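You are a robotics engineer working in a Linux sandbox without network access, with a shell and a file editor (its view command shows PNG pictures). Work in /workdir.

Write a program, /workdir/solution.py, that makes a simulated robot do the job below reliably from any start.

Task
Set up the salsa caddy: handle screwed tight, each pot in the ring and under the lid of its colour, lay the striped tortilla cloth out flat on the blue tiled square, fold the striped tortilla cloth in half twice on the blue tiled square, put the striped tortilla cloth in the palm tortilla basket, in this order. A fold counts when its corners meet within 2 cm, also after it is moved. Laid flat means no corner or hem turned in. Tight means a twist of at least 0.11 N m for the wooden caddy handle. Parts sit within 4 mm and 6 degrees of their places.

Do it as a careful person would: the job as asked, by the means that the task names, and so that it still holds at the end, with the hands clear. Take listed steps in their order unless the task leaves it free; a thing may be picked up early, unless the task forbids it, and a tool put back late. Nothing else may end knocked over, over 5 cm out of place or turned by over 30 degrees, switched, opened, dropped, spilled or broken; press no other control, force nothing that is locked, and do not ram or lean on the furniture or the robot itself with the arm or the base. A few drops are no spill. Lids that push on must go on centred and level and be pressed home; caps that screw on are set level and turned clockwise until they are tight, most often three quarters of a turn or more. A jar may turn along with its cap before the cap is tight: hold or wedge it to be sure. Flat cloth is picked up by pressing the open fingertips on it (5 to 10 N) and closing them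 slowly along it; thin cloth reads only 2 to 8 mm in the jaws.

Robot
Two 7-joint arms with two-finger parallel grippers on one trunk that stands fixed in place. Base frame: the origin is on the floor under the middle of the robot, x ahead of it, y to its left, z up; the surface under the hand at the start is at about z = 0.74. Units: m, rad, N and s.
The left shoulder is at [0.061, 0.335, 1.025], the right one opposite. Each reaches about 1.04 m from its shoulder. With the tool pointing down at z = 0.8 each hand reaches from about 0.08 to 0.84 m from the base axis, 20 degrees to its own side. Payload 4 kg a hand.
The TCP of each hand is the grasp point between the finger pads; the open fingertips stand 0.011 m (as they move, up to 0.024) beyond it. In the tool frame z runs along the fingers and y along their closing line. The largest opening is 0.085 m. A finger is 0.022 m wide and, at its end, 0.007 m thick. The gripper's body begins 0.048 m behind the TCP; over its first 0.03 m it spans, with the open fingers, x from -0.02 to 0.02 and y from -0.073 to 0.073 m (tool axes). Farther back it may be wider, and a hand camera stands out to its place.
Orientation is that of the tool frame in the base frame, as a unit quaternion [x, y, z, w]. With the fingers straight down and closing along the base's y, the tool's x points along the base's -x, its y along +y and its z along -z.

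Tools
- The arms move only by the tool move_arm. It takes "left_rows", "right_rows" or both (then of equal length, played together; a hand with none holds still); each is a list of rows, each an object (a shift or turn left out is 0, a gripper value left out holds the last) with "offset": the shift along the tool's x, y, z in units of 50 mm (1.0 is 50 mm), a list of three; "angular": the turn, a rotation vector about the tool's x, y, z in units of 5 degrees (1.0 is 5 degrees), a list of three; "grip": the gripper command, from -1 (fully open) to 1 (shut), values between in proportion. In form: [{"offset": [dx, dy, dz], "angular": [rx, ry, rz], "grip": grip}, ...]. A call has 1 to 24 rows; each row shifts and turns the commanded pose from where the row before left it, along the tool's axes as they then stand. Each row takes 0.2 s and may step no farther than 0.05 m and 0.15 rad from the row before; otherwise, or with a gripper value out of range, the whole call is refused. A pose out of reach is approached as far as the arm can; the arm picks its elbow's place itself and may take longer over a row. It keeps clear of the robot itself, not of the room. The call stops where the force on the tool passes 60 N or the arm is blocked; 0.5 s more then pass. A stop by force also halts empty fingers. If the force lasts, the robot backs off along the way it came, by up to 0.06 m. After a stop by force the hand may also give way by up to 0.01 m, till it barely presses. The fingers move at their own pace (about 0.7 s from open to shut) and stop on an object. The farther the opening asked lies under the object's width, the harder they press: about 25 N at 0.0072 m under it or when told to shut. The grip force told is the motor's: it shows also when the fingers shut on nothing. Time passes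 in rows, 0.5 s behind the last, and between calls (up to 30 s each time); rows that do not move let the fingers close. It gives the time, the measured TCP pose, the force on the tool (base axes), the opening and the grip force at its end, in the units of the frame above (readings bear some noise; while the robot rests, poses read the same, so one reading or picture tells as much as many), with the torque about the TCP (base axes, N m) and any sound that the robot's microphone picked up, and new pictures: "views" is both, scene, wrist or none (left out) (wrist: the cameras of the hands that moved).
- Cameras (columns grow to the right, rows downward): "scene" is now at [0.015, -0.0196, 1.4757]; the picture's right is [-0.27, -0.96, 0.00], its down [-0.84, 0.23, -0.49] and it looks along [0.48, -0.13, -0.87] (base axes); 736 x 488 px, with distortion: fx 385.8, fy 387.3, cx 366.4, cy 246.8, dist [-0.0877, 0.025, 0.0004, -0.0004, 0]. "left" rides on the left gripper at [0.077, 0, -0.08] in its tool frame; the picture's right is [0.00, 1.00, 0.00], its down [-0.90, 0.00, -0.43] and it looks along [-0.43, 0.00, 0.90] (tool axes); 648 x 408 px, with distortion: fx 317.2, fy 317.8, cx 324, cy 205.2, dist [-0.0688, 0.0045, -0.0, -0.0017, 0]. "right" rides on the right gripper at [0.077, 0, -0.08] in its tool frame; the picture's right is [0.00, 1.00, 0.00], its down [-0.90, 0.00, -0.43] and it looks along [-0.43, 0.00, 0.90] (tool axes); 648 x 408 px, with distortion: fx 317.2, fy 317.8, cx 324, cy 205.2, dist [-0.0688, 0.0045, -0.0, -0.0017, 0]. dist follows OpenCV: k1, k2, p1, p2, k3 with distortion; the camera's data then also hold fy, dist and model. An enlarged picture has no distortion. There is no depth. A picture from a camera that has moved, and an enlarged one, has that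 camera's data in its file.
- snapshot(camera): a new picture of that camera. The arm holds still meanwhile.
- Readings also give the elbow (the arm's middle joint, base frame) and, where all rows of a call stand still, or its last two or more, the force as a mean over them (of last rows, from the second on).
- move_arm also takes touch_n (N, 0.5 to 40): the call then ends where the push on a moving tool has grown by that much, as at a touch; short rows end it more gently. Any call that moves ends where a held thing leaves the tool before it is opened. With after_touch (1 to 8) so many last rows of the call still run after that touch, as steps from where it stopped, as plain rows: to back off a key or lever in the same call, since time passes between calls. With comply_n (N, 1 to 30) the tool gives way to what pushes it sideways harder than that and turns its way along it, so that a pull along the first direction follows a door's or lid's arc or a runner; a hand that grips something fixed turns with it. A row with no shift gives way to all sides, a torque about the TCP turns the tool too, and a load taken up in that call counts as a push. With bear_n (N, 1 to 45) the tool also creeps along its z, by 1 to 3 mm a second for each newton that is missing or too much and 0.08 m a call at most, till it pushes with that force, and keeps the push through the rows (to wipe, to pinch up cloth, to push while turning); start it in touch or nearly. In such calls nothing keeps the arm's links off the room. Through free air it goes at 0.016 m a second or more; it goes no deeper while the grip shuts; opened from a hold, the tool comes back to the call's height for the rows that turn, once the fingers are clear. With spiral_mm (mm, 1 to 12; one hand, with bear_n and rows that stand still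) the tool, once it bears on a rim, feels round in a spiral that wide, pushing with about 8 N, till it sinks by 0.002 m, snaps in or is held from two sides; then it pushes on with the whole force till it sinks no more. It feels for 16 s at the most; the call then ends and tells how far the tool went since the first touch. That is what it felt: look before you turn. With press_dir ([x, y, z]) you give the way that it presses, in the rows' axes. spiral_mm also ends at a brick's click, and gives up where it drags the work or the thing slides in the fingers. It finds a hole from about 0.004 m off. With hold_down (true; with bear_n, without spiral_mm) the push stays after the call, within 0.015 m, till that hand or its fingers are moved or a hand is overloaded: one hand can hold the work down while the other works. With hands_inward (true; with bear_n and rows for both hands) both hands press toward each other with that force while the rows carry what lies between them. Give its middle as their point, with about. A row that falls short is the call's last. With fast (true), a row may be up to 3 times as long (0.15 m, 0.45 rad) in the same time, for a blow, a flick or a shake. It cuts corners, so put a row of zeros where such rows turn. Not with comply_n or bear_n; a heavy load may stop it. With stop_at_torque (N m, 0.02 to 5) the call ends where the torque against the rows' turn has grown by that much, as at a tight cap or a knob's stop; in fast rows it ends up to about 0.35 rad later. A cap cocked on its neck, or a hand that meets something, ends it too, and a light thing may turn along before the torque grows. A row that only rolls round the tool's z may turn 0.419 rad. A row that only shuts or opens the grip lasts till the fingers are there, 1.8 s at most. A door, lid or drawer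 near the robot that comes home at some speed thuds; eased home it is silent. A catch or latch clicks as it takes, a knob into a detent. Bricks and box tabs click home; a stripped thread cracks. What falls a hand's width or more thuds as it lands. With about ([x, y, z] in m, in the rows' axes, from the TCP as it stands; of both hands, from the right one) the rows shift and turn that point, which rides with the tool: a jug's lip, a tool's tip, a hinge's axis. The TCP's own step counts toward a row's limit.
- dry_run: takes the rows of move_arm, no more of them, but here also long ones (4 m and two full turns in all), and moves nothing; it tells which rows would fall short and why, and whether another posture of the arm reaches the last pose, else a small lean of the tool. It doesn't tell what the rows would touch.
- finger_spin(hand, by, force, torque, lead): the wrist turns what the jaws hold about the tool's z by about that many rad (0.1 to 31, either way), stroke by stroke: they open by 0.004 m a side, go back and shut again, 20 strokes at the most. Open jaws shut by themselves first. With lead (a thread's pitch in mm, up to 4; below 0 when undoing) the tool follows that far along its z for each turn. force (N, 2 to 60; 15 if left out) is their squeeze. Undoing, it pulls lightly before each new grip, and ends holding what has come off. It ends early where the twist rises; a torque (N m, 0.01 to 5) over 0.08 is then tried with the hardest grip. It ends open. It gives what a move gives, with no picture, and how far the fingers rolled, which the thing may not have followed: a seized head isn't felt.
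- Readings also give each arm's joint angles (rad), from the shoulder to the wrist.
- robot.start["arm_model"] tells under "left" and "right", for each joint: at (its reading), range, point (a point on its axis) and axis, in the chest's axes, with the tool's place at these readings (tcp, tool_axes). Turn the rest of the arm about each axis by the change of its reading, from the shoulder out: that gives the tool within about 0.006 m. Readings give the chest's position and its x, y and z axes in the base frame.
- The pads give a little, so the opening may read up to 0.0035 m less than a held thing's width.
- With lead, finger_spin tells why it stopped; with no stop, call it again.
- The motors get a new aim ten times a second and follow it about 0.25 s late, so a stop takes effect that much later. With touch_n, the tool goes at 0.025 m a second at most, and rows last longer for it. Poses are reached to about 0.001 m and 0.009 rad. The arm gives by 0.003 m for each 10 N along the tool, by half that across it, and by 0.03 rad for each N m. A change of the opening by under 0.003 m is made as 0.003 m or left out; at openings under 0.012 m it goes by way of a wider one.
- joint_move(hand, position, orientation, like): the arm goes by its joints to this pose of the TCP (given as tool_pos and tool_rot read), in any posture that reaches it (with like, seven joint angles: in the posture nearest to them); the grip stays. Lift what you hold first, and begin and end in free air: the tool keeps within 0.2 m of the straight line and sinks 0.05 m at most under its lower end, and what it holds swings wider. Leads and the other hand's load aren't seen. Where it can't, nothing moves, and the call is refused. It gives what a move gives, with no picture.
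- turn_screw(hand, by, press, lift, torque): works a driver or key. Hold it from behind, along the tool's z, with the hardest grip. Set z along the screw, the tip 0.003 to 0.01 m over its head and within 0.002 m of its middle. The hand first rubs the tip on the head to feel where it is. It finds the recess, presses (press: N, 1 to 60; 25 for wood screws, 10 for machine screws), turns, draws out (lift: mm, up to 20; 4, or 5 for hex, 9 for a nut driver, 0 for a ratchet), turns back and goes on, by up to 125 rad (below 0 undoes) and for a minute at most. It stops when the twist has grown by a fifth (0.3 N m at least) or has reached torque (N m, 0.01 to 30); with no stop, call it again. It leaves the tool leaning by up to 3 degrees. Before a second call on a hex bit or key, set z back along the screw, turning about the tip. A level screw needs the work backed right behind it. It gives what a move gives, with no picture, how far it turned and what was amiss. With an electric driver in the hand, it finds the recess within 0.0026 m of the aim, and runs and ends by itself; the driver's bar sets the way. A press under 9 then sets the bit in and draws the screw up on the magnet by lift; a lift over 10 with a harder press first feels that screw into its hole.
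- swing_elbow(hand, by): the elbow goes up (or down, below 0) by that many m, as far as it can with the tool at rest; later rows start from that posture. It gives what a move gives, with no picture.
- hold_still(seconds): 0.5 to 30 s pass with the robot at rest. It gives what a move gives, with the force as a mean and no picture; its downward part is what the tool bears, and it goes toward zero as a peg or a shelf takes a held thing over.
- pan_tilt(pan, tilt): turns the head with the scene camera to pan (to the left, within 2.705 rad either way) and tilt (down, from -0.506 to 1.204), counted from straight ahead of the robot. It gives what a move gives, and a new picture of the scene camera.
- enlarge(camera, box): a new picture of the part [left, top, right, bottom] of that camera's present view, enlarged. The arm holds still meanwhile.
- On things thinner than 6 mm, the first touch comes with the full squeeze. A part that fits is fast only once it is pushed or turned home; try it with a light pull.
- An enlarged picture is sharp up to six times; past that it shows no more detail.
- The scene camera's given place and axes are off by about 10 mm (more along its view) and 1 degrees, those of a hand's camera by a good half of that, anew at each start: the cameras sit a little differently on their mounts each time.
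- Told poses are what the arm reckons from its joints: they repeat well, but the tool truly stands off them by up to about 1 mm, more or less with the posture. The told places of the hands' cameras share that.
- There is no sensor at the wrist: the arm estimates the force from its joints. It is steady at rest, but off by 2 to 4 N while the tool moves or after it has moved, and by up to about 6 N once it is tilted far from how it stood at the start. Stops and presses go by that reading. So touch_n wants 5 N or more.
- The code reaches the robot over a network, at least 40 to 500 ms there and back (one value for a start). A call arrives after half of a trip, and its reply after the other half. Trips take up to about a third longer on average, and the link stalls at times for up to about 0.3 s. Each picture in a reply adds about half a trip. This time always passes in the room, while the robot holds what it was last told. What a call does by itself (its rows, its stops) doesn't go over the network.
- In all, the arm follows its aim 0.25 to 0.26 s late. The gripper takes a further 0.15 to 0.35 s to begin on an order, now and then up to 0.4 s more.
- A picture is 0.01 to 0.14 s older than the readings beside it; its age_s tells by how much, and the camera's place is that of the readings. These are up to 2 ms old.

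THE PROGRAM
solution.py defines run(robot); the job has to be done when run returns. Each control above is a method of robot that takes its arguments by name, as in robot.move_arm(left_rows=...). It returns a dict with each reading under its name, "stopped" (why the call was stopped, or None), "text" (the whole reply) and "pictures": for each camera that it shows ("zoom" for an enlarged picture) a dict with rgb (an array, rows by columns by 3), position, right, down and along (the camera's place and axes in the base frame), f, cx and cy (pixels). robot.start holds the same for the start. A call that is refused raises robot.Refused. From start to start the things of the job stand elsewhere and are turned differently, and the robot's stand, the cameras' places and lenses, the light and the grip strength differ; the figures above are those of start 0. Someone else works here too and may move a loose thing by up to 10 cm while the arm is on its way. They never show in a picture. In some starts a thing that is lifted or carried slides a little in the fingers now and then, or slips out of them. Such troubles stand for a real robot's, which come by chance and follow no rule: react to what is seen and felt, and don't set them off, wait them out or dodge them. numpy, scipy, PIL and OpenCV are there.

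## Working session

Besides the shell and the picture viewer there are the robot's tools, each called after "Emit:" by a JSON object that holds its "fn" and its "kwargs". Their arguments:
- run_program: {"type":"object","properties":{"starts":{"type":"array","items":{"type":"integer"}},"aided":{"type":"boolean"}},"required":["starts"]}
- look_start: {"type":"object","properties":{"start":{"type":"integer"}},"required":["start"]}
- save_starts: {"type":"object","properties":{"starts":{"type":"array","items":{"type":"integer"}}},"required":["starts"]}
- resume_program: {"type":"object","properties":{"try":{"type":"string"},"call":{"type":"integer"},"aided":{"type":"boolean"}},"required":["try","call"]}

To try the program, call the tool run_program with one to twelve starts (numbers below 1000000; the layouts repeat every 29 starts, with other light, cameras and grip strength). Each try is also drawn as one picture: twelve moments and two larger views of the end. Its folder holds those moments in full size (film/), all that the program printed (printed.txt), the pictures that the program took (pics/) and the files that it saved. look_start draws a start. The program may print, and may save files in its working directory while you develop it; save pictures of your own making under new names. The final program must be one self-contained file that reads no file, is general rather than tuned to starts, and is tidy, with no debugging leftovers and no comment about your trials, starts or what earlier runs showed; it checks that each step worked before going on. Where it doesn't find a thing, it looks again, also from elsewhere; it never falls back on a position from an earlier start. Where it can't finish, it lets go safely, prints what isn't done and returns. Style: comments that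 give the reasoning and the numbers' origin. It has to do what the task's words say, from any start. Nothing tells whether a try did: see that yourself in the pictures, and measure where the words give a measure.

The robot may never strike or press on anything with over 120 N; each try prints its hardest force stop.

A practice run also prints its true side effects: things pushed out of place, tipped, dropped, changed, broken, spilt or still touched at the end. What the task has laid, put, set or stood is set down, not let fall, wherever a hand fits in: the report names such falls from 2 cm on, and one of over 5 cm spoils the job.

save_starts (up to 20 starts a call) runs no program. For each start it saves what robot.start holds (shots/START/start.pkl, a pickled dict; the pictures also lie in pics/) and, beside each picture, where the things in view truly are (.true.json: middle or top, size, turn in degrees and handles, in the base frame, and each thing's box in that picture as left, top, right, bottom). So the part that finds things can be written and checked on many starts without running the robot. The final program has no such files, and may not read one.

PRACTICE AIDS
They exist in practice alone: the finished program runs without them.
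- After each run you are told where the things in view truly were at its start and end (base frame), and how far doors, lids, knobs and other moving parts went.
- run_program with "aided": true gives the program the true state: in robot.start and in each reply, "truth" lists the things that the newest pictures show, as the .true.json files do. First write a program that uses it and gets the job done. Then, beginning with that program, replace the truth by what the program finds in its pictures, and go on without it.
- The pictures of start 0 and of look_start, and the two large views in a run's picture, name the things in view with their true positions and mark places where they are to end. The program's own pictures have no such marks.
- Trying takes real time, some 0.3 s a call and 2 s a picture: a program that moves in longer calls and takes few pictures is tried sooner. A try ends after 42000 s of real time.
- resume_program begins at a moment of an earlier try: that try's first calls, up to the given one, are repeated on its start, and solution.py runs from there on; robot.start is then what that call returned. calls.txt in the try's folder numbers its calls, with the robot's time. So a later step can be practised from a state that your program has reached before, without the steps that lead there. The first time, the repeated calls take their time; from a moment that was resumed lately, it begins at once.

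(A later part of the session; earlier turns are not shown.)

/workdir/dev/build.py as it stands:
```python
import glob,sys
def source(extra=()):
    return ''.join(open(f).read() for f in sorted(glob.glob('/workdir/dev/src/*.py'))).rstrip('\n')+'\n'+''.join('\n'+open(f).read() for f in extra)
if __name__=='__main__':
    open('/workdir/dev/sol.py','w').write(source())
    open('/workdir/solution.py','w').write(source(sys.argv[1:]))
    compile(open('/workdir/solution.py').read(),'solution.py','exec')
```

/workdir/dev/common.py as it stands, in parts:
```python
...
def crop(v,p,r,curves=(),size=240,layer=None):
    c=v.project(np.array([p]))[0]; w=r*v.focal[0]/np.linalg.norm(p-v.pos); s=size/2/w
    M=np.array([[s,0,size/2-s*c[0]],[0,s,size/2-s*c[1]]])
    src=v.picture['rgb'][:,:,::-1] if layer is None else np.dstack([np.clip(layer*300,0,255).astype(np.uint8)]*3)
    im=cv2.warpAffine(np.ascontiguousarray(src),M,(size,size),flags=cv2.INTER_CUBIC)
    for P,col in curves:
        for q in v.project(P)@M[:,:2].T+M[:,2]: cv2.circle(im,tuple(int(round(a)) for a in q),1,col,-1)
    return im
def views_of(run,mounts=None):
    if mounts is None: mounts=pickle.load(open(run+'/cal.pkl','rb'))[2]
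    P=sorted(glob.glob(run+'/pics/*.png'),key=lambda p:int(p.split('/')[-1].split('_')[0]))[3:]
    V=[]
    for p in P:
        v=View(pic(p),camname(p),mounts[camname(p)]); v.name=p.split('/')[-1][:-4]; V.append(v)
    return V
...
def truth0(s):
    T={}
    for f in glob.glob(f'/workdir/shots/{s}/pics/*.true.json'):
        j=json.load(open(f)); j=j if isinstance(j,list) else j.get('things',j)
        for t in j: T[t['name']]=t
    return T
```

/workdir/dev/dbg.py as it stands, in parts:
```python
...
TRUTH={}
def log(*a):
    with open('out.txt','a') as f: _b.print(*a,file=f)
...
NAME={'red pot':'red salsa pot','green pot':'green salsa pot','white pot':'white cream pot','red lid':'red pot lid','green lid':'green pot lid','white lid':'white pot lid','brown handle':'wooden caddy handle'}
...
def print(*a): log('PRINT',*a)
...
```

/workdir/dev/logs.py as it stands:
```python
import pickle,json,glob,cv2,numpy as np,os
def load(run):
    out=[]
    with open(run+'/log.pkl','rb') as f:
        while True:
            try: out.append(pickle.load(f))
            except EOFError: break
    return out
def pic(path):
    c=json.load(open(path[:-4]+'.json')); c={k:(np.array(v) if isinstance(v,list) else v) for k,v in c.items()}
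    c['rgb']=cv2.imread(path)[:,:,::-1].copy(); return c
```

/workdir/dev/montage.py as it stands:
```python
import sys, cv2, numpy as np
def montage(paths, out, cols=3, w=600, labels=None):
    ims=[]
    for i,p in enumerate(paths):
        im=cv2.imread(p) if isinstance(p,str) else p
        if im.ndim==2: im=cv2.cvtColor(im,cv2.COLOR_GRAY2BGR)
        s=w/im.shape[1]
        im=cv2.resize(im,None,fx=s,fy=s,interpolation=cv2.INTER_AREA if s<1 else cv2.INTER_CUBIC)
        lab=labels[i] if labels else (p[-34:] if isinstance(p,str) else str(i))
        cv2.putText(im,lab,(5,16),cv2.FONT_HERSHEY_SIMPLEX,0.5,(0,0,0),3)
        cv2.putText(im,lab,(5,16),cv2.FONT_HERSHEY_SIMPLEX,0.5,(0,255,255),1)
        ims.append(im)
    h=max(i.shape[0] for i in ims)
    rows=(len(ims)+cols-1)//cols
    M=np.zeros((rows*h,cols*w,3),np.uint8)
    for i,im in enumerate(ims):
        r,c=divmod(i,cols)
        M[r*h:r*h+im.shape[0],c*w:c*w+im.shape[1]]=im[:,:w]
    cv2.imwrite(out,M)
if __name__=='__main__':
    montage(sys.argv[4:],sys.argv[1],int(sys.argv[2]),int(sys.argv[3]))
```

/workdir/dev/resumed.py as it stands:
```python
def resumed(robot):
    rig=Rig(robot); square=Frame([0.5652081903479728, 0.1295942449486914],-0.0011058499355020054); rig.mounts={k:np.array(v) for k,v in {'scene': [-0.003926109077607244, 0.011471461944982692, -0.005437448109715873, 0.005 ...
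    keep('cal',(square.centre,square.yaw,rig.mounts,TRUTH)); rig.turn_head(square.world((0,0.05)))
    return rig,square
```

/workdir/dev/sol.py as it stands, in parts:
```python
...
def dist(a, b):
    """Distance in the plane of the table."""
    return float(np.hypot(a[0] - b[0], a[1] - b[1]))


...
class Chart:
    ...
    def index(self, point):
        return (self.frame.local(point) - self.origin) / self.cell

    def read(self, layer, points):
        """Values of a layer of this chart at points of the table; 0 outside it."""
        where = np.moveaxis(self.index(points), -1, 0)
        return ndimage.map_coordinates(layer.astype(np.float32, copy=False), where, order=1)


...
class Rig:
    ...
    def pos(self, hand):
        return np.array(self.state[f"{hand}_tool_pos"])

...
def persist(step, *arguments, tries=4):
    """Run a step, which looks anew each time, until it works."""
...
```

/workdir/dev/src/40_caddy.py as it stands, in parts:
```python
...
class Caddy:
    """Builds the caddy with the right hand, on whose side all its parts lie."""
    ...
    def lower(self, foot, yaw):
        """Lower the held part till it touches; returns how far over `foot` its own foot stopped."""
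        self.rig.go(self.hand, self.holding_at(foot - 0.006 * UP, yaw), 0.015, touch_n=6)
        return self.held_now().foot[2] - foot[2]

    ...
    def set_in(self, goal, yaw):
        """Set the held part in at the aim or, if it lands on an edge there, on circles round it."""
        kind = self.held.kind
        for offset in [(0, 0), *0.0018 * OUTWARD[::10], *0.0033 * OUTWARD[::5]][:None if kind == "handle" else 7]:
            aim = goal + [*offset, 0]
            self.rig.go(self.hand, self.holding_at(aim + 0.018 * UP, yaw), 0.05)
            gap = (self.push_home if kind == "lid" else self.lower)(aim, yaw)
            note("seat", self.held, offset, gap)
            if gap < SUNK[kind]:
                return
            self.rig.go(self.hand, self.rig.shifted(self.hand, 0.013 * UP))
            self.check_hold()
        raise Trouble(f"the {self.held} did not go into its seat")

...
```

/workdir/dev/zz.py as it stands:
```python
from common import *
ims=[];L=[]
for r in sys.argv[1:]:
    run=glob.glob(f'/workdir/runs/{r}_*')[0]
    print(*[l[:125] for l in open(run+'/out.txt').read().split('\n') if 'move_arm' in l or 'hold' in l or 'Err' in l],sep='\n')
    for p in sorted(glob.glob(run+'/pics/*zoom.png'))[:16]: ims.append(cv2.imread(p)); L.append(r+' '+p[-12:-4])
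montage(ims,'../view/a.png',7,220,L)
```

```bash
cd /workdir/dev; cat > t.py <<'E'
from common import *
V=views_of('/workdir/runs/044_start85')
print([v.name for v in V])
ims=[];L=[]
for v in V:
    if v.camera=='right' and v.pos[2]>1.0 and abs(v.pos[0]-0.685)<0.02 and v.pos[1]>-0.1:
        ims.append(crop(v,np.array([0.681,-0.117,0.79]),0.11,size=480)); L.append(v.name)
montage(ims,'../view/a.png',2,480,L)
E
python3 t.py
```

```text
['214_right', '216_right', '218_right', '220_right', '222_right', '225_right', '232_right', '240_right', '242_right', '244_right', '246_right', '248_right', '251_right', '254_right', '262_right', '269_right', '271_right', '273_right', '275_right', '277_right', '280_right', '282_right', '284_right', '286_right', '288_right', '296_right', '303_right', '305_right', '307_right', '309_right', '311_right', '313_right']
```

View /workdir/view/a.png

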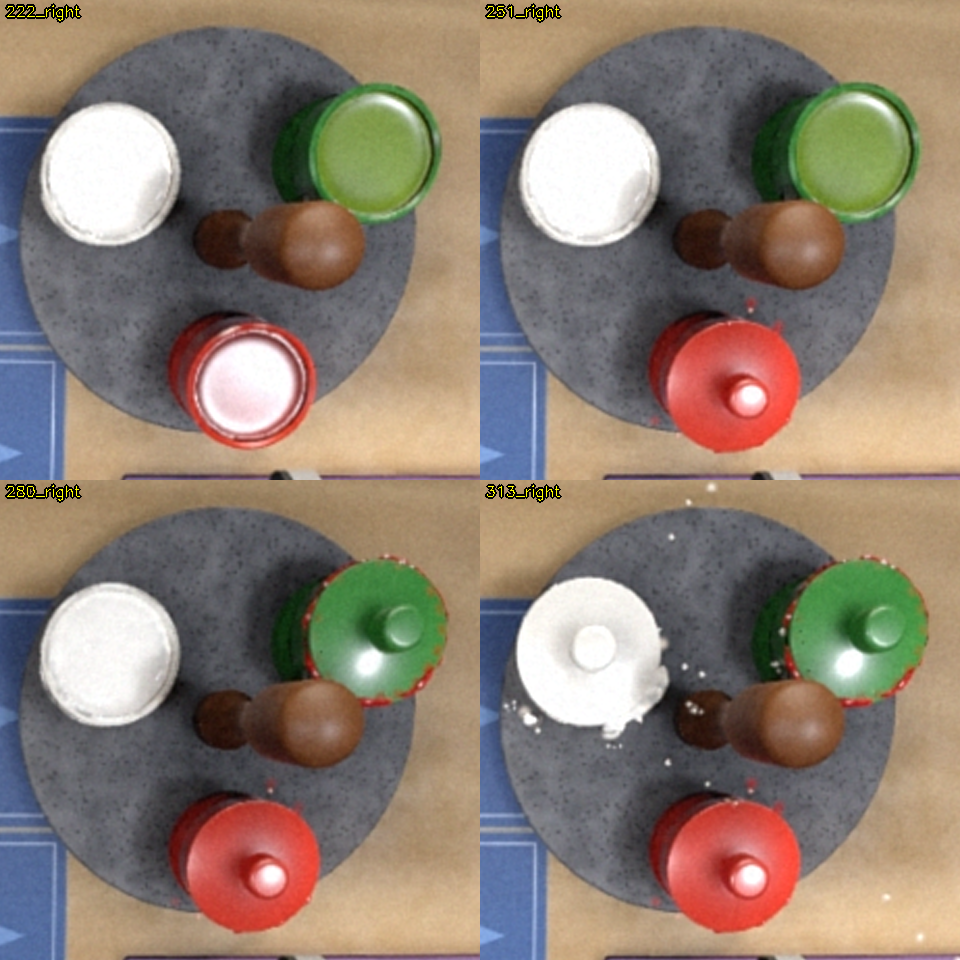

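```bash
cd /workdir/dev; ls ../runs | tail -30 | tr '\n' ' '; for r in 033 034 036 037 038 039; do echo; echo == $r; d=$(ls -d ../runs/${r}_* | head -1); tail -14 $d/solution.py | cut -c1-220; grep -v enlarge $d/out.txt | cut -c1-110 | head -16; done
```

```text
026_start47 027_start47 028_start60 028_start63 028_start65 028_start66 028_start67 028_start72 028_start73 028_start74 028_start76 028_start82 028_start85 028_start86 029_start85 030_start85 031_start85 032_start85 033_start85 034_start85 035_start85 036_start85 037_start85 038_start85 039_start85 040_start85 041_start85 042_start85 043_start85 044_start85 
== 033
def note_sheet(job,s):
    t=TRUTH.get('striped tortilla cloth')
    log('NOTE look',_k[0],'open %.2f sides %s blunt %s'%(s.open,(s.sides*1e3).round(),(s.blunt*1e3).round()) if s else None,*((t['lies_open'],(np.c_[job.square.local(own()),own()[:,2]-TABLE]*1000).round().astype(int).tol
def peek(rig):
    if PEEK: [rig.snap(h) for h in HANDS]

MODE='press'
def run(robot):
    rig=Rig(robot); h='right'
    z=lambda:rig.call('enlarge',camera=h,box=[204,140,444,360])
    if MODE=='press': rig.go(h,rig.shifted(h,-.0175*UP),.015); z(); rig.go(h,rig.shifted(h,-.0035*UP),.015)
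    if MODE=='fast0': rig.go(h,rig.shifted(h,-.0175*UP),.11); z(); rig.call('hold_still',seconds=3)
    z(); rig.go(h,opening=.036); z()
    rig.go(h,rig.shifted(h,.04*UP),.05,opening=.08); z(); rig.call('hold_still',seconds=8); z()
  #1 move_arm t=530.5 real=9  r[6] p=[0.6171, -0.1236, 0.8335] F=[1.0, 0.6, 0.5] Mz=-0.16 o=0.018 g=18.6 q7=2.
  #3 move_arm t=532.7 real=23  r[2] p=[0.6175, -0.1235, 0.8332] F=[0.4, -0.1, 5.6] Mz=-0.11 o=0.018 g=19.1 q7=
  #5 move_arm t=535.4 real=34  r[1] p=[0.6175, -0.1235, 0.8332] F=[1.7, 0.6, 1.2] Mz=-0.08 o=0.0364 g=0.1 q7=2
  #7 move_arm t=538.2 real=43  r[5] p=[0.6175, -0.1238, 0.8701] F=[1.3, -0.7, -1.9] Mz=-0.33 o=0.0805 g=0.0 q7
  #9 hold_still t=547.9 real=74 {'seconds': 8}  

== 034
def note_sheet(job,s):
    t=TRUTH.get('striped tortilla cloth')
    log('NOTE look',_k[0],'open %.2f sides %s blunt %s'%(s.open,(s.sides*1e3).round(),(s.blunt*1e3).round()) if s else None,*((t['lies_open'],(np.c_[job.square.local(own()),own()[:,2]-TABLE]*1000).round().astype(int).tol
def peek(rig):
    if PEEK: [rig.snap(h) for h in HANDS]

MODE='fast0'
def run(robot):
    rig=Rig(robot); h='right'
    z=lambda:rig.call('enlarge',camera=h,box=[204,140,444,360])
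    if MODE=='press': rig.go(h,rig.shifted(h,-.0175*UP),.015); z(); rig.go(h,rig.shifted(h,-.0035*UP),.015)
    if MODE=='fast0': rig.go(h,rig.shifted(h,-.0175*UP),.11); z(); rig.call('hold_still',seconds=3)
    z(); rig.go(h,opening=.036); z()
    rig.go(h,rig.shifted(h,.04*UP),.05,opening=.08); z(); rig.call('hold_still',seconds=8); z()
  #1 move_arm t=529.5 real=8  r[1] p=[0.6171, -0.1239, 0.834] F=[1.3, 2.5, -0.1] Mz=-0.2 o=0.018 g=19.5 q7=2.5
  #3 hold_still t=534.3 real=27 {'seconds': 3}  
  #5 move_arm t=536.6 real=32  r[1] p=[0.617, -0.1239, 0.8337] F=[1.8, 1.9, 0.2] Mz=-0.18 o=0.0364 g=0.1 q7=2.
  #7 move_arm t=539.4 real=36  r[5] p=[0.6171, -0.124, 0.8729] F=[0.4, 0.1, -1.2] Mz=-0.07 o=0.0799 g=0.0 q7=2
  #9 hold_still t=549.1 real=47 {'seconds': 8}  

== 036
    t=TRUTH.get('striped tortilla cloth')
    log('NOTE look',_k[0],'open %.2f sides %s blunt %s'%(s.open,(s.sides*1e3).round(),(s.blunt*1e3).round()) if s else None,*((t['lies_open'],(np.c_[job.square.local(own()),own()[:,2]-TABLE]*1000).round().astype(int).tol
def peek(rig):
    if PEEK: [rig.snap(h) for h in HANDS]

MODE='letgo'
def run(robot):
    rig=Rig(robot); h='right'
    z=lambda:rig.call('enlarge',camera=h,box=[174,108,474,408])
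    rig.call('hold_still',seconds=1)
    if MODE=='letgo':
        for d in ([0,0,.006],[.03,0,0],[0,0,-.006]): rig.go(h,rig.shifted(h,np.array(d)),.02)
        z(); rig.go(h,opening=(.057,.075),rows=5); z()
    rig.call('hold_still',seconds=2); rig.call('hold_still',seconds=2); z()
  #1 hold_still t=446.9 real=8 {'seconds': 1}  
  #2 move_arm t=449.1 real=11  r[2] p=[0.5719, -0.2761, 0.7896] F=[0.0, -1.4, -0.7] Mz=-0.14 o=0.0569 g=20.4 q
  #3 move_arm t=451.7 real=15  r[8] p=[0.602, -0.2763, 0.7888] F=[-1.1, -1.4, -1.7] Mz=-0.19 o=0.0569 g=19.9 q
  #4 move_arm t=453.1 real=17  r[2] p=[0.6021, -0.2762, 0.7845] F=[-1.0, -0.5, 1.1] Mz=-0.23 o=0.0569 g=19.3 q
  #6 move_arm t=456.5 real=46  r[5] p=[0.6014, -0.2764, 0.7833] F=[0.1, -0.6, 0.5] Mz=-0.2 o=0.0752 g=0.1 q7=0
  #8 hold_still t=460.2 real=49 {'seconds': 2}  
  #9 hold_still t=463.1 real=52 {'seconds': 2}  

== 037
        c.look_closer(pot); yaw=c.grasp_yaw(pot,0.); goal=pot.at(.036)
        c.pick(lid,wrist_turn(h,goal,yaw)); c.follow(c.route(lid,pot.at(.06),yaw))
        rig.go(h,c.holding_at(pot.at(.056),yaw,pot.axis),.04); z()
        log('touch',rig.go(h,c.holding_at(pot.at(.0355),yaw,pot.axis),.012,touch_n=5)); z()
        rig.go(h,opening=.036); rig.go(h,rig.shifted(h,.04*pot.axis),.05); z()
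        log('POT',TRUTH['white cream pot'],TRUTH['white pot lid'])
        del L.loose['lid','white']; c.look_closer=lambda p:None
        goal=above(L.rings['white'],PLATE); yaw=heading(L.stud-goal); turn=wrist_turn(h,goal,yaw)
        c.bring(pot,goal,yaw-turn+np.clip(turn,-2.7,2.7)); z()
        del c.look_closer
        c.lidded.add('white'); c.layout=None; c.push_home=c.lower
        for colour in ('red','green'): c.place('lid',colour)
    except Exception: log(_tb.format_exc())
    for n in ['stone caddy base',*NAME.values()]: log('END',n,TRUTH[n]['centre'],TRUTH[n]['tilt'],TRUTH[n]['foot_top_z'])
  #1 pan_tilt t=446.4 real=8 {'pan': 0.30763127501976467, 'tilt': 0.8951432126208746}  
  #2 move_arm t=448.3 real=11  r[1] p=[0.5723, -0.2769, 0.7847] F=[1.0, -2.9, 2.0] Mz=-0.27 o=0.0724 g=0.0 q7=
  #3 move_arm t=450.4 real=13  r[5] p=[0.5878, -0.2757, 0.8318] F=[-0.4, -0.1, -3.1] Mz=-0.24 o=0.0724 g=0.0 q
  #4 move_arm t=452.2 real=15  r[3] p=[0.5882, -0.2755, 0.9399] F=[0.2, -0.4, -0.9] Mz=-0.03 o=0.0724 g=0.1 q7
  #5 move_arm t=455.9 real=19  r[9] p=[0.4299, 0.0292, 0.9732] F=[0.5, 0.3, 1.5] Mz=-0.2 o=0.0851 g=0.1 q7=-0.
  #6 snapshot right
  #7 move_arm t=459.3 real=22  r[5] p=[0.4098, -0.1693, 0.9741] F=[1.2, 0.0, 0.7] Mz=-0.19 o=0.0851 g=0.1 q7=-
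  #8 snapshot right
  #9 move_arm t=462.1 real=25  r[5] p=[0.4303, -0.3705, 0.9734] F=[1.0, 0.4, -0.2] Mz=0.01 o=0.0851 g=0.1 q7=0
  #10 snapshot right
  #11 move_arm t=465.7 real=28  r[5] p=[0.6295, -0.3108, 0.9737] F=[0.2, 2.7, -0.9] Mz=-0.4 o=0.0851 g=0.1 q7=
  #12 snapshot right
  #13 move_arm t=469.0 real=31  r[4] p=[0.5406, -0.1709, 0.971] F=[1.2, 0.1, -0.6] Mz=-0.15 o=0.0851 g=0.0 q7=
  #14 snapshot right
  #15 move_arm t=472.4 real=34  r[4] p=[0.6289, -0.0303, 0.9744] F=[-0.6, 1.4, 0.5] Mz=-0.2 o=0.0851 g=0.1 q7=
  #16 snapshot right

== 038
    if PEEK: [rig.snap(h) for h in HANDS]

TILT=.14
def run(robot):
    rig=Rig(robot); h='right'
    z=lambda:rig.call('enlarge',camera=h,box=[204,140,444,360])
    rot=rig.rot(h); seat=np.append(rig.pos(h)[:2],.8332); out=rot[:,0]
    H=seat+.0285*out+(0.8-seat[2])*UP
    def pose(t,dz):
        R=turned(t*np.cross(UP,out)); return H+R@(seat-H)+dz*UP,R@rot
    rig.go(h,pose(TILT,.012),.05); z()
    rig.move(Leg({h:pose(TILT,-.0005)},.015),Leg({h:pose(0,-.0005)},.05),Leg({h:pose(0,-.004)},.015),touch_n=8)
    z(); rig.go(h,opening=.036); z()
    rig.go(h,rig.shifted(h,.04*UP),.05,opening=.08); z(); rig.call('hold_still',seconds=5); z()
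  #1 move_arm t=530.4 real=6  r[5] p=[0.6117, -0.1237, 0.8495] F=[2.0, 0.3, 0.2] Mz=-0.28 o=0.018 g=19.5 q7=2.
  #3 move_arm t=534.5 real=28 {'touch_n': 8} r[12] p=[0.6177, -0.1229, 0.8328] F=[-1.7, 0.0, 7.1] Mz=-0.1 o=0.
  #5 move_arm t=537.3 real=81  r[1] p=[0.6177, -0.1228, 0.8328] F=[0.1, 0.8, 0.7] Mz=-0.17 o=0.0364 g=0.0 q7=2
  #7 move_arm t=540.1 real=128  r[5] p=[0.6172, -0.1232, 0.869] F=[-0.5, 0.8, -0.1] Mz=-0.08 o=0.0805 g=0.1 q7
  #9 hold_still t=546.8 real=193 {'seconds': 5}  

== 039
    z=lambda:rig.call('enlarge',camera=h,box=[204,140,444,360])
    rot=rig.rot(h); seat=np.append(rig.pos(h)[:2],.8332); out=rot[:,0]
    H=seat+.0285*out+(0.8-seat[2])*UP
    def pose(t,dz,du=0):
        R=turned(t*np.cross(UP,out)); return H+R@(seat-H)+dz*UP+du*out,R@rot
    rig.go(h,pose(.14,.012),.05)
    rig.go(h,pose(.14,0.),.02); log('  hold tilted'); z()
    rig.go(h,pose(.07,0.),.02); log('  hold half'); z()
    rig.go(h,pose(0,.01),.05); rig.go(h,pose(0,.0035),.02); log('  hold wiggle')
    rig.move(*[Leg({h:pose(0,.0035,d)},.1) for d in (.004,-.004,.004,0)]); z()
    rig.call('hold_still',seconds=2)
    rig.move(*[Leg({h:pose(0,.0035,d)},.1) for d in (.004,-.004,0)],Leg({h:pose(0,-.002)},.03))
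    z(); rig.go(h,opening=.036)
    rig.go(h,rig.shifted(h,.04*UP),.05,opening=.08); z()
  #1 move_arm t=530.4 real=3  r[5] p=[0.6117, -0.1237, 0.8495] F=[2.0, 0.3, 0.2] Mz=-0.28 o=0.018 g=19.5 q7=2.
  #2 move_arm t=532.1 real=6  r[4] p=[0.6121, -0.1232, 0.8368] F=[0.6, -2.1, -0.1] Mz=-0.02 o=0.018 g=19.5 q7=
  hold tilted
  #4 move_arm t=535.1 real=13  r[6] p=[0.6141, -0.1233, 0.8349] F=[-1.3, 0.5, 0.2] Mz=-0.29 o=0.018 g=18.7 q7=
  hold half
  #6 move_arm t=537.4 real=18  r[3] p=[0.6174, -0.1234, 0.8427] F=[0.9, 0.9, -1.8] Mz=-0.28 o=0.018 g=18.6 q7=
  #7 move_arm t=538.8 real=19  r[2] p=[0.6165, -0.1233, 0.8375] F=[3.2, -1.0, -2.3] Mz=-0.15 o=0.018 g=18.9 q7
  hold wiggle
  #8 move_arm t=540.6 real=22  r[4] p=[0.6172, -0.1243, 0.8364] F=[-0.6, 1.8, -0.7] Mz=-0.2 o=0.018 g=18.8 q7=
  #10 hold_still t=544.3 real=27 {'seconds': 2}  
  #11 move_arm t=546.1 real=33  r[4] p=[0.6169, -0.1231, 0.8329] F=[2.3, -0.7, 2.0] Mz=-0.13 o=0.018 g=19.1 q7
  #13 move_arm t=548.5 real=42  r[1] p=[0.6161, -0.1235, 0.8309] F=[1.6, 0.1, 0.5] Mz=-0.2 o=0.0364 g=0.1 q7=2
  #14 move_arm t=550.5 real=44  r[5] p=[0.6163, -0.123, 0.8716] F=[0.3, -0.3, -1.7] Mz=-0.11 o=0.0799 g=0.0 q7
```

```bash
cd /workdir/dev; for r in 029 030 031 035; do echo; echo == $r; d=$(ls -d ../runs/${r}_* | head -1); sed -n '/^def peek/,$p' $d/solution.py | tail -n +3 | grep -v 'rig.mounts=' | cut -c1-200; grep -A9 "def push_home" $d/solution.py;  grep -B2 -A1 "NOTE seat .* lid" $d/out.txt | cut -c1-110 | head -24; done
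```

```text
== 029

def run(robot):
    rig=Rig(robot); h='right'
    pos,rot=rig.pos(h),rig.rot(h); yaw,lean=yaw_and_lean(rot)
    foot=pos+.04*rot[:,2]
    for k in range(1,10):
        r=pointing_down(yaw,lean*(1-k/9))
        rig.go(h,(foot+.009*k/9*UP-.04*r[:,2],r),.008)
        rig.call('enlarge',camera=h,box=[224,190,424,360]); log('NOTE',k,TRUTH['white cream pot']['tilt'])
    rig.go(h,rig.shifted(h,.03*UP),.01); rig.call('enlarge',camera=h,box=[224,190,424,360])

== 030

MODE='drop'
def run(robot):
    rig=Rig(robot); h='right'
    z=lambda:rig.call('enlarge',camera=h,box=[204,140,444,360])
    z()
    if MODE=='drop': rig.go(h,rig.shifted(h,-.012*UP),.02)
    if MODE=='slow': rig.go(h,rig.shifted(h,-.011*UP),.02); rig.go(h,rig.shifted(h,-.007*UP),.0007)
    if MODE=='fast': rig.go(h,rig.shifted(h,-.02*UP),.11)
    z(); rig.go(h,opening=.036); z()
    rig.go(h,rig.shifted(h,.04*UP),.05,opening=.08); z(); rig.call('hold_still',seconds=8); z()

== 031

MODE='slow'
def run(robot):
    rig=Rig(robot); h='right'
    z=lambda:rig.call('enlarge',camera=h,box=[204,140,444,360])
    z()
    if MODE=='drop': rig.go(h,rig.shifted(h,-.012*UP),.02)
    if MODE=='slow': rig.go(h,rig.shifted(h,-.011*UP),.02); rig.go(h,rig.shifted(h,-.007*UP),.0007)
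    if MODE=='fast': rig.go(h,rig.shifted(h,-.02*UP),.11)
    z(); rig.go(h,opening=.036); z()
    rig.go(h,rig.shifted(h,.04*UP),.05,opening=.08); z(); rig.call('hold_still',seconds=8); z()

== 035

def resumed(robot):
    keep('cal',(square.centre,square.yaw,rig.mounts,TRUTH)); rig.turn_head(square.world((0,0.05)))
    return rig,square

def run(robot):
    rig,sq=resumed(robot)
    try:
        caddy=Caddy(rig,sq)
        for colour in COLOURS: persist(caddy.place,'lid',colour,tries=2)
    except Exception: log(_tb.format_exc())
    for n in ['stone caddy base',*NAME.values()]: log('END',n,TRUTH[n]['centre'],TRUTH[n]['tilt'],TRUTH[n]['foot_top_z'])
    def push_home(self, foot, yaw):
        """Press a lid on in one stroke, since the plug of one that creeps shut wells the salsa out
        round it. The arm gives by the last 6 mm, which makes 20 N. Returns how high it stopped."""
        self.rig.go(self.hand, self.holding_at(foot - 0.006 * UP, yaw), 0.12)
        return self.held_now().foot[2] - foot[2]

    def set_in(self, goal, yaw):
        """Set the held part in at the aim or, if it lands on an edge there, on circles round it."""
        kind = self.held.kind
        for offset in [(0, 0), *0.0018 * OUTWARD[::10], *0.0033 * OUTWARD[::5]][:None if kind == "handle" else 7]:
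  #23 move_arm t=545.1 real=275  r[1] p=[0.6181, -0.1232, 0.8519] F=[0.9, 1.2, -1.6] Mz=-0.32 o=0.0173 g=18.4 
  #24 move_arm t=546.4 real=285  r[1] p=[0.6179, -0.123, 0.8362] F=[-2.4, -0.5, 11.8] Mz=-0.24 o=0.0176 g=19.0
NOTE seat red lid (0, 0) 0.0022
  #25 move_arm t=548.7 real=316  r[1] p=[0.6177, -0.1232, 0.8362] F=[0.2, 0.4, 0.0] Mz=-0.25 o=0.0356 g=0.1 q7
```

```bash
cd /workdir/dev; cat > t.py <<'E'
from common import *
for s in range(29):
    T=truth0(s)
    out=[]
    for n,t in T.items():
        if n.endswith(' pot') and t['tilt']>3:
            near=sorted((dist(t['centre'],u['centre']),m) for m,u in T.items() if m!=n)[:2]
            out.append(f"{n[:5]} t{t['tilt']} {t['centre']} "+' '.join(f'{m}:{d:.3f}' for d,m in near))
    if out: print(s,*out,sep=' | ')
E
python3 t.py; grep -n "NOTE twist\|NOTE layout\|NOTE seat" -B1 ../runs/028_start85/out.txt | cut -c1-100 | head -30; sed -n 85,110p ../runs/028_start85/calls.txt | cut -c1-80; sed -n '/^class Layout/,$p' src/30_parts.py
```

```text
39-  #39 snapshot right
40:NOTE layout stud [ 0.1 -1.1] 0.80 | 0.73 | 1.00 H 0.69 loose rl0.94 rp0.87 gl0.92 gp1.00 wl0.99 w
--
74-  #65 snapshot right
75:NOTE layout stud [ 0.1 -1.1] 0.89 | 0.74 | 0.80 H 0.87 loose rl0.98 rp0.89 gl0.89 gp0.98 wl0.99 w
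--
84-  #73 move_arm t=282.8 real=294  r[1] p=[0.6804, -0.0723, 0.865] F=[1.6, 1.0, 0.6] Mz=-0.18 o=0.0
85:NOTE twist 0.03 0.24
--
101-  #89 snapshot right
102:NOTE layout stud [-0.4 -0.9] 0.80 | 0.68 | 0.82 H 0.67 loose rl0.96 rp0.87 gl0.97 gp0.98 wl0.97 
--
120-  #100 move_arm t=339.8 real=364 {'touch_n': 6} r[8] p=[0.6167, -0.1238, 0.7975] F=[0.9, 1.7, 1.
121:NOTE seat red pot (0, 0) -0.0
--
135-  #114 snapshot right
136:NOTE layout stud [-0.1 -0.6] red pot s0.94 t1/0 e[ 0.2 -0.7 -0.6] | 0.73 | 0.82 H 0.65 loose rl0
--
155-  #126 move_arm t=395.4 real=435 {'touch_n': 6} r[8] p=[0.7179, -0.1696, 0.7978] F=[0.6, -1.1, 0
156:NOTE seat green pot (0, 0) -0.0011
--
170-  #140 snapshot right
171:NOTE layout stud [ 0.  -0.4] red pot s0.92 t1/0 e[ 0.5 -0.6 -0.9] | green pot s0.94 t1/0 e[-0.5 
--
199-  #160 move_arm t=466.3 real=581 {'touch_n': 6} r[8] p=[0.7071, -0.0588, 0.7984] F=[-3.7, 0.1, 6
200:NOTE seat white pot (0, 0) -0.0002
--
214-  #174 snapshot right
215:NOTE layout stud [-0.  -0.3] red pot s0.90 t1/0 e[ 0.3 -0.6 -0.6] | green pot s0.93 t1/0 e[-0.4 
--
85 304.5 s snapshot
86 307.3 s move_arm
87 307.8 s snapshot
88 310.0 s move_arm
89 310.5 s snapshot
90 318.3 s move_arm
91 318.8 s snapshot
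92 322.0 s move_arm
93 324.0 s move_arm
94 327.3 s move_arm
95 327.8 s snapshot
96 329.9 s move_arm
97 334.9 s move_arm
98 335.4 s snapshot
99 337.1 s move_arm
100 339.8 s move_arm
101 341.4 s move_arm
102 343.8 s move_arm
103 349.8 s move_arm
104 350.2 s snapshot
105 352.7 s move_arm
106 353.2 s snapshot
107 355.6 s move_arm
108 356.0 s snapshot
109 358.3 s move_arm
110 358.8 s snapshot
class Layout:
    """Where the caddy's parts are, from a set of views. By colour, `tops` holds the topmost part at
    each ring and `rings` the middle of its floor; `loose` holds the other parts by (kind, colour).
    A lid on a pot has nearly the pot's outline, so `lidded` tells on which one was set."""

    def __init__(self, views, chart, lidded):
        rims = {colour: find_rims(views, chart, colour) for colour in COLOURS}
        # The base is where three rims, one of each colour, lie evenly round a middle.
        three = min(itertools.product(*rims.values()), key=unevenness, default=None)
        if three is None or unevenness(three) > 0.025:
            raise Trouble("the base's three rings were not seen")
        self.tops, self.loose = {}, {}
        for colour, on_base in zip(COLOURS, three):
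            for rim in rims[colour]:
                if rim is not on_base:
                    part = fit_leaning(views, "pot" if rim[2] > TABLE + 0.03 else "lid", colour, rim)
                    # Salsa up to the brim of another pot looks like a red rim too.
                    filling = colour == "red" and any(dist(rim, other) < 0.01 for other in rims["green"] + rims["white"])
                    if part.support > 0.45 and not (filling and part.support < 0.8):
                        self.loose.setdefault((part.kind, colour), part)
            kind = "ring" if on_base[2] < TABLE + 0.045 else "pot"      # their rims: 0.03 and 0.06 m high
            if kind == "pot" and colour in lidded and ("lid", colour) not in self.loose:
                kind = "lid"
            for later in list(SEAT)[list(SEAT).index(kind) + 1:]:
                if (later, colour) not in self.loose:
                    raise Trouble(f"the {colour} {later} was not seen")
            self.tops[colour] = (fit_part(views, Part(kind, colour, above(on_base, PLATE)), trust=UPRIGHT)
                                 if kind == "ring" else fit_leaning(views, kind, colour, on_base))
        self.handle = find_handle(views, chart)
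        self.rings = {colour: above(top.at(PROFILE[top.kind][0][1]), PLATE) for colour, top in self.tops.items()}
        # A part that sits askew or off centre hides its ring: it is the one without which the
        # rings lie best round the handle.
        colour = max(COLOURS, key=lambda colour: askew(self.tops[colour])
                     - dist(sum(evened(self.rings, colour).values()) / 3, self.handle.foot))
        top = self.tops[colour]
        if top.kind != "ring" and (askew(top) or unevenness(self.rings.values()) > 0.006):
            self.rings = evened(self.rings, colour)
            if top.support > 0.7:
                self.loose[top.kind, colour] = top
        self.stud = sum(self.rings.values()) / 3
        self.handle_on = dist(self.handle.foot, self.stud) < 0.008
        if not self.handle_on and self.handle.support < 0.3:
            raise Trouble("the handle was not seen standing")

    def obstacles(self, but):
        """(place, radius, height of the top) of the base and all pots and lids but one."""
        things = [(self.stud, BASE_RADIUS, PLATE + 0.014)]
        things += [(self.rings[colour], RIM, PLATE + 0.042) for colour, top in self.tops.items() if top.kind == "lid"]
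        for part in [*self.tops.values(), *self.loose.values()]:
            if part is not but:
                top = part.points()[:, 2].max() - TABLE
                things.append((part.at(0.03), RIM if top > 0.04 else RIM / 2, top))    # a low lid: its knob
        return things


def unevenness(three):
    """How far three points are from lying as the base's rings do."""
    return max(abs(dist(a, b) - np.sqrt(3) * RING_CIRCLE) for a, b in itertools.combinations(three, 2))

Traceback (most recent call last):
  File "/workdir/dev/t.py", line 7, in <module>
    near=sorted((dist(t['centre'],u['centre']),m) for m,u in T.items() if m!=n)[:2]
         ~~~~~~^^^^^^^^^^^^^^^^^^^^^^^^^^^^^^^^^^^^^^^^^^^^^^^^^^^^^^^^^^^^^^^^
  File "/workdir/dev/t.py", line 7, in <genexpr>
    near=sorted((dist(t['centre'],u['centre']),m) for m,u in T.items() if m!=n)[:2]
                                  ~^^^^^^^^^^
KeyError: 'centre'
```

```bash
cd /workdir/dev; sed -i "s/if m!=n)/if m!=n and 'centre' in u)/" t.py; python3 t.py
python3 - <<'E'
import re
s=open('src/40_caddy.py').read()
a=s.index('    def push_home'); b=s.index('    def set_in')
s=s[:a]+s[b:]
s=s.replace('(self.push_home if kind == "lid" else self.lower)(aim, yaw)','self.lower(aim, yaw)')
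open('src/40_caddy.py','w').write(s)
E
cat > y5.py <<'E'
def run(robot):
    rig,sq=resumed(robot)
    try:
        caddy=Caddy(rig,sq)
        for kind,colour in (('lid','red'),('lid','green'),('pot','white'),('lid','white')): persist(caddy.place,kind,colour,tries=2)
    except Exception: log(_tb.format_exc())
    for n in ['stone caddy base',*NAME.values()]: log('END',n,TRUTH[n]['centre'],TRUTH[n]['tilt'],TRUTH[n]['foot_top_z'])
E
python3 build.py dbg.py resumed.py y5.py
```

```text
7 | red s t12 [0.478, -0.111, 0.765] white pot lid:0.117 green salsa pot:0.141
8 | red s t15 [0.423, -0.16, 0.766] white pot lid:0.088 green salsa pot:0.129
15 | green t15 [0.424, -0.478, 0.766] wooden caddy handle:0.099 green pot lid:0.100
18 | red s t13 [0.455, -0.256, 0.765] white pot lid:0.092 green salsa pot:0.134
24 | red s t14 [0.461, -0.173, 0.765] white pot lid:0.142 red pot lid:0.178 | green t24 [0.274, -0.446, 0.767] green pot lid:0.095 wooden caddy handle:0.118
27 | white t18 [0.566, -0.276, 0.766] wooden caddy handle:0.092 green salsa pot:0.101
28 | white t16 [0.389, -0.489, 0.766] wooden caddy handle:0.079 green pot lid:0.142
```

Emit:
{"fn": "resume_program", "kwargs": {"try": "028_start85", "call": 128, "aided": true}}

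```text
start 85: the program ran to its end; ended at 683 s after 128 calls; force stops 0; side effects: spilled 4 ml or g; something was spilt; picture: runs/045_start85/film.png
truly, at the start (base frame, m): stone caddy base middle [0.68, -0.072, 0.756], turned 96.0 degrees; red salsa pot middle [0.515, -0.111, 0.769], turned -90.0 degrees; red pot lid middle [0.42, -0.361, 0.763], turned -171.0 degrees; green salsa pot middle [0.515, -0.189, 0.769], turned -90.0 degrees; green pot lid middle [0.435, -0.267, 0.763], turned -90.0 degrees; white cream pot middle [0.566, -0.276, 0.766], turned 142.0 degrees; white pot lid middle [0.424, -0.057, 0.759], turned -80.0 degrees; wooden caddy handle middle [0.505, -0.345, 0.81], turned -90.0 degrees; striped tortilla cloth middle [0.807, 0.51, 0.759], its own corners [[0.893, 0.436, 0.745], [0.862, 0.518, 0.741], [0.799, 0.525, 0.777], [0.853, 0.456, 0.788]], 20% lying open; blue tiled square top [0.565, 0.13, 0.74], turned 90.0 degrees; tortilla basket top [0.497, 0.453, 0.745], turned -94.0 degrees; purple prep board middle [0.475, -0.225, 0.744], turned -90.0 degrees; palm tortilla basket middle [0.497, 0.453, 0.76], turned -94.0 degrees; caddy leaflet middle [0.929, -0.037, 0.873], turned -94.0 degrees
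truly, at the end (base frame, m): stone caddy base middle [0.681, -0.117, 0.756], turned 96.0 degrees; red salsa pot middle [0.618, -0.123, 0.779], turned -40.0 degrees; red pot lid middle [0.618, -0.124, 0.809], turned -118.0 degrees; green salsa pot middle [0.718, -0.169, 0.779], turned -93.0 degrees; green pot lid middle [0.717, -0.168, 0.809], turned -85.0 degrees; white cream pot middle [0.707, -0.058, 0.779], turned 158.0 degrees; white pot lid middle [0.708, -0.057, 0.809], turned -90.0 degrees; wooden caddy handle middle [0.681, -0.117, 0.82], turned -59.0 degrees; striped tortilla cloth middle [0.807, 0.51, 0.759], its own corners [[0.893, 0.436, 0.745], [0.862, 0.518, 0.741], [0.799, 0.525, 0.777], [0.853, 0.456, 0.788]], 20% lying open; blue tiled square top [0.565, 0.13, 0.74], turned 90.0 degrees; tortilla basket top [0.497, 0.453, 0.745], turned -94.0 degrees; palm tortilla basket middle [0.497, 0.453, 0.76], turned -94.0 degrees; caddy leaflet middle [0.929, -0.037, 0.873], turned -94.0 degrees; purple prep board middle [0.475, -0.225, 0.744], turned -90.0 degrees
```

```bash
cd /workdir/dev; cat > tv.py <<'E'
from common import *
V=views_of(glob.glob(f'/workdir/runs/{sys.argv[1]}_*')[0])
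ims=[];L=[]
for v in V:
    if v.camera=='right' and v.pos[2]>1.0 and abs(v.pos[0]-0.685)<0.02 and v.pos[1]>-0.1:
        ims.append(crop(v,np.array([0.681,-0.117,0.79]),0.11,size=400)); L.append(v.name)
montage(ims[-3:],'../view/a.png',3,400,L[-3:])
E
python3 tv.py 045;  grep -B2 -A1 "NOTE seat" ../runs/045_start85/out.txt | cut -c1-140
```

```text
  #24 move_arm t=456.6 real=467  r[1] p=[0.6169, -0.1231, 0.8538] F=[1.3, 0.0, 0.6] Mz=-0.29 o=0.018 g=19.2 q7=2.412 e=[0.389, -0.2999, 1.28
  #25 move_arm t=459.7 real=470 {'touch_n': 6} r[9] p=[0.6183, -0.1243, 0.8341] F=[1.1, -1.2, 1.1] Mz=-0.07 o=0.018 g=18.7 q7=2.407 e=[0.394
NOTE seat red lid (0, 0) -0.0007
  #26 move_arm t=461.5 real=472  r[1] p=[0.6183, -0.1242, 0.8341] F=[1.3, -1.1, 0.7] Mz=-0.08 o=0.0356 g=0.2 q7=2.407 e=[0.3949, -0.302, 1.2
--
  #49 move_arm t=513.8 real=521  r[1] p=[0.7182, -0.1707, 0.8534] F=[-1.5, -1.0, -0.5] Mz=-0.25 o=0.018 g=19.8 q7=-0.997 e=[0.4081, -0.1891,
  #50 move_arm t=517.0 real=525 {'touch_n': 6} r[9] p=[0.7183, -0.1696, 0.8333] F=[-0.5, -0.6, 0.3] Mz=-0.1 o=0.018 g=19.8 q7=-0.991 e=[0.41
NOTE seat green lid (0, 0) -0.0016
  #51 move_arm t=519.3 real=528  r[1] p=[0.7174, -0.1696, 0.8321] F=[-1.3, -1.1, -0.4] Mz=-0.19 o=0.0356 g=0.1 q7=-0.988 e=[0.41, -0.186, 1.
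--
  #80 move_arm t=579.0 real=646  r[2] p=[0.706, -0.0591, 0.8161] F=[-0.1, 0.2, -1.7] Mz=-0.06 o=0.0569 g=19.7 q7=0.867 e=[0.409, -0.1538, 1.
  #81 move_arm t=581.8 real=650 {'touch_n': 6} r[8] p=[0.7074, -0.0589, 0.7984] F=[0.9, 0.1, 1.5] Mz=-0.11 o=0.0569 g=19.7 q7=0.864 e=[0.413
NOTE seat white pot (0, 0) 0.0002
  #82 move_arm t=583.4 real=652  r[1] p=[0.7074, -0.0588, 0.7984] F=[1.1, 0.4, 1.4] Mz=-0.09 o=0.0724 g=0.1 q7=0.864 e=[0.4139, -0.153, 1.16
--
  #113 move_arm t=655.5 real=721  r[1] p=[0.7068, -0.058, 0.8518] F=[0.9, 1.6, 0.9] Mz=-0.13 o=0.0176 g=19.2 q7=0.674 e=[0.4299, -0.2089, 1.
  #114 move_arm t=658.2 real=772 {'touch_n': 6} r[8] p=[0.7087, -0.0585, 0.8366] F=[0.5, 1.5, 0.2] Mz=-0.18 o=0.0176 g=19.7 q7=0.672 e=[0.43
NOTE seat white lid (0, 0) 0.0017
  #115 move_arm t=659.9 real=815  r[1] p=[0.7075, -0.0589, 0.8364] F=[0.4, 1.6, -1.0] Mz=-0.16 o=0.0364 g=0.0 q7=0.67 e=[0.4311, -0.2098, 1.
```

View /workdir/view/a.png

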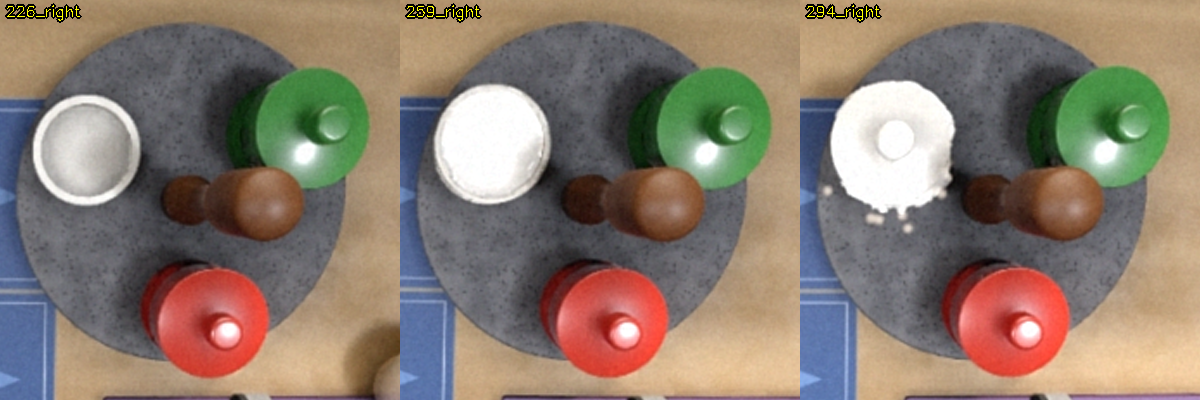

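```bash
cd /workdir/dev; grep -v enlarge ../runs/029_start85/out.txt | cut -c1-90; python3 zz.py 029 >/dev/null; grep -n "real=" ../runs/045_start85/out.txt | sed -n '48,62p' | cut -c1-110
```

```text
  #1 move_arm t=447.3 real=512  r[7] p=[0.5709, -0.2773, 0.7853] F=[0.0, -2.2, 2.4] Mz=-0.
NOTE 1 16
  #3 move_arm t=450.7 real=542  r[8] p=[0.5699, -0.2771, 0.7871] F=[-1.5, -1.1, -0.2] Mz=-
NOTE 2 14
  #5 move_arm t=453.8 real=555  r[7] p=[0.5678, -0.2772, 0.7892] F=[1.0, -0.2, 0.0] Mz=-0.
NOTE 3 12
  #7 move_arm t=457.1 real=568  r[8] p=[0.5665, -0.2765, 0.7902] F=[0.2, -0.6, -1.2] Mz=-0
NOTE 4 10
  #9 move_arm t=460.3 real=582  r[7] p=[0.5652, -0.2777, 0.791] F=[1.1, 0.6, -1.0] Mz=-0.1
NOTE 5 8
  #11 move_arm t=463.8 real=598  r[9] p=[0.5641, -0.2776, 0.7927] F=[-0.9, -0.5, -1.1] Mz=
NOTE 6 6
  #13 move_arm t=467.0 real=617  r[7] p=[0.5621, -0.2767, 0.7939] F=[1.3, -1.1, -1.8] Mz=-
NOTE 7 4
  #15 move_arm t=470.1 real=637  r[7] p=[0.5602, -0.2774, 0.7939] F=[1.3, -1.3, -2.7] Mz=-
NOTE 8 2
  #17 move_arm t=473.4 real=644  r[8] p=[0.5596, -0.278, 0.7961] F=[1.0, 0.0, -2.4] Mz=-0.
NOTE 9 1
  #19 move_arm t=479.0 real=655  r[16] p=[0.5595, -0.2771, 0.8263] F=[-0.4, 0.6, -0.8] Mz=
85:  #74 move_arm t=559.9 real=564 {'touch_n': 8} r[4] p=[0.573, -0.2775, 0.7844] F=[1.7, -0.5, 1.1] Mz=-0.26 
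86:  #75 move_arm t=562.9 real=567  r[4] p=[0.5729, -0.2774, 0.7846] F=[1.7, -0.6, 1.3] Mz=-0.24 o=0.0569 g=19
87:  #76 move_arm t=567.6 real=617  r[19] p=[0.5607, -0.2782, 0.8066] F=[-0.4, -0.1, 0.1] Mz=-0.18 o=0.0569 g=
88:  #77 move_arm t=573.5 real=638  r[24] p=[0.6075, -0.0278, 0.828] F=[0.0, -0.8, -1.9] Mz=-0.15 o=0.0569 g=1
89:  #78 move_arm t=576.9 real=642  r[12] p=[0.706, -0.0592, 0.8285] F=[-1.5, -0.2, -1.4] Mz=-0.15 o=0.0569 g=
92:  #80 move_arm t=579.0 real=646  r[2] p=[0.706, -0.0591, 0.8161] F=[-0.1, 0.2, -1.7] Mz=-0.06 o=0.0569 g=19
93:  #81 move_arm t=581.8 real=650 {'touch_n': 6} r[8] p=[0.7074, -0.0589, 0.7984] F=[0.9, 0.1, 1.5] Mz=-0.11 
95:  #82 move_arm t=583.4 real=652  r[1] p=[0.7074, -0.0588, 0.7984] F=[1.1, 0.4, 1.4] Mz=-0.09 o=0.0724 g=0.1
96:  #83 move_arm t=586.5 real=654  r[7] p=[0.7074, -0.0584, 0.9389] F=[2.3, 0.5, 0.8] Mz=-0.26 o=0.0724 g=0.1
97:  #84 move_arm t=589.6 real=657  r[9] p=[0.4293, 0.0304, 0.9736] F=[2.0, 1.3, -0.2] Mz=-0.26 o=0.0851 g=0.1
99:  #86 move_arm t=592.5 real=659  r[5] p=[0.411, -0.1708, 0.9734] F=[1.8, 0.7, 1.0] Mz=-0.38 o=0.0851 g=0.1 
101:  #88 move_arm t=595.4 real=662  r[5] p=[0.4299, -0.37, 0.975] F=[-0.5, 2.0, 0.3] Mz=-0.31 o=0.0851 g=0.1 
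103:  #90 move_arm t=598.9 real=665  r[5] p=[0.6297, -0.31, 0.9736] F=[0.3, 1.0, 0.5] Mz=-0.37 o=0.0851 g=0.0 
105:  #92 move_arm t=601.5 real=667  r[4] p=[0.54, -0.1705, 0.9736] F=[1.3, 0.4, 2.0] Mz=-0.22 o=0.0851 g=0.0 
107:  #94 move_arm t=604.0 real=669  r[4] p=[0.63, -0.0308, 0.9739] F=[2.1, 1.6, 0.0] Mz=-0.45 o=0.0851 g=0.0 
```

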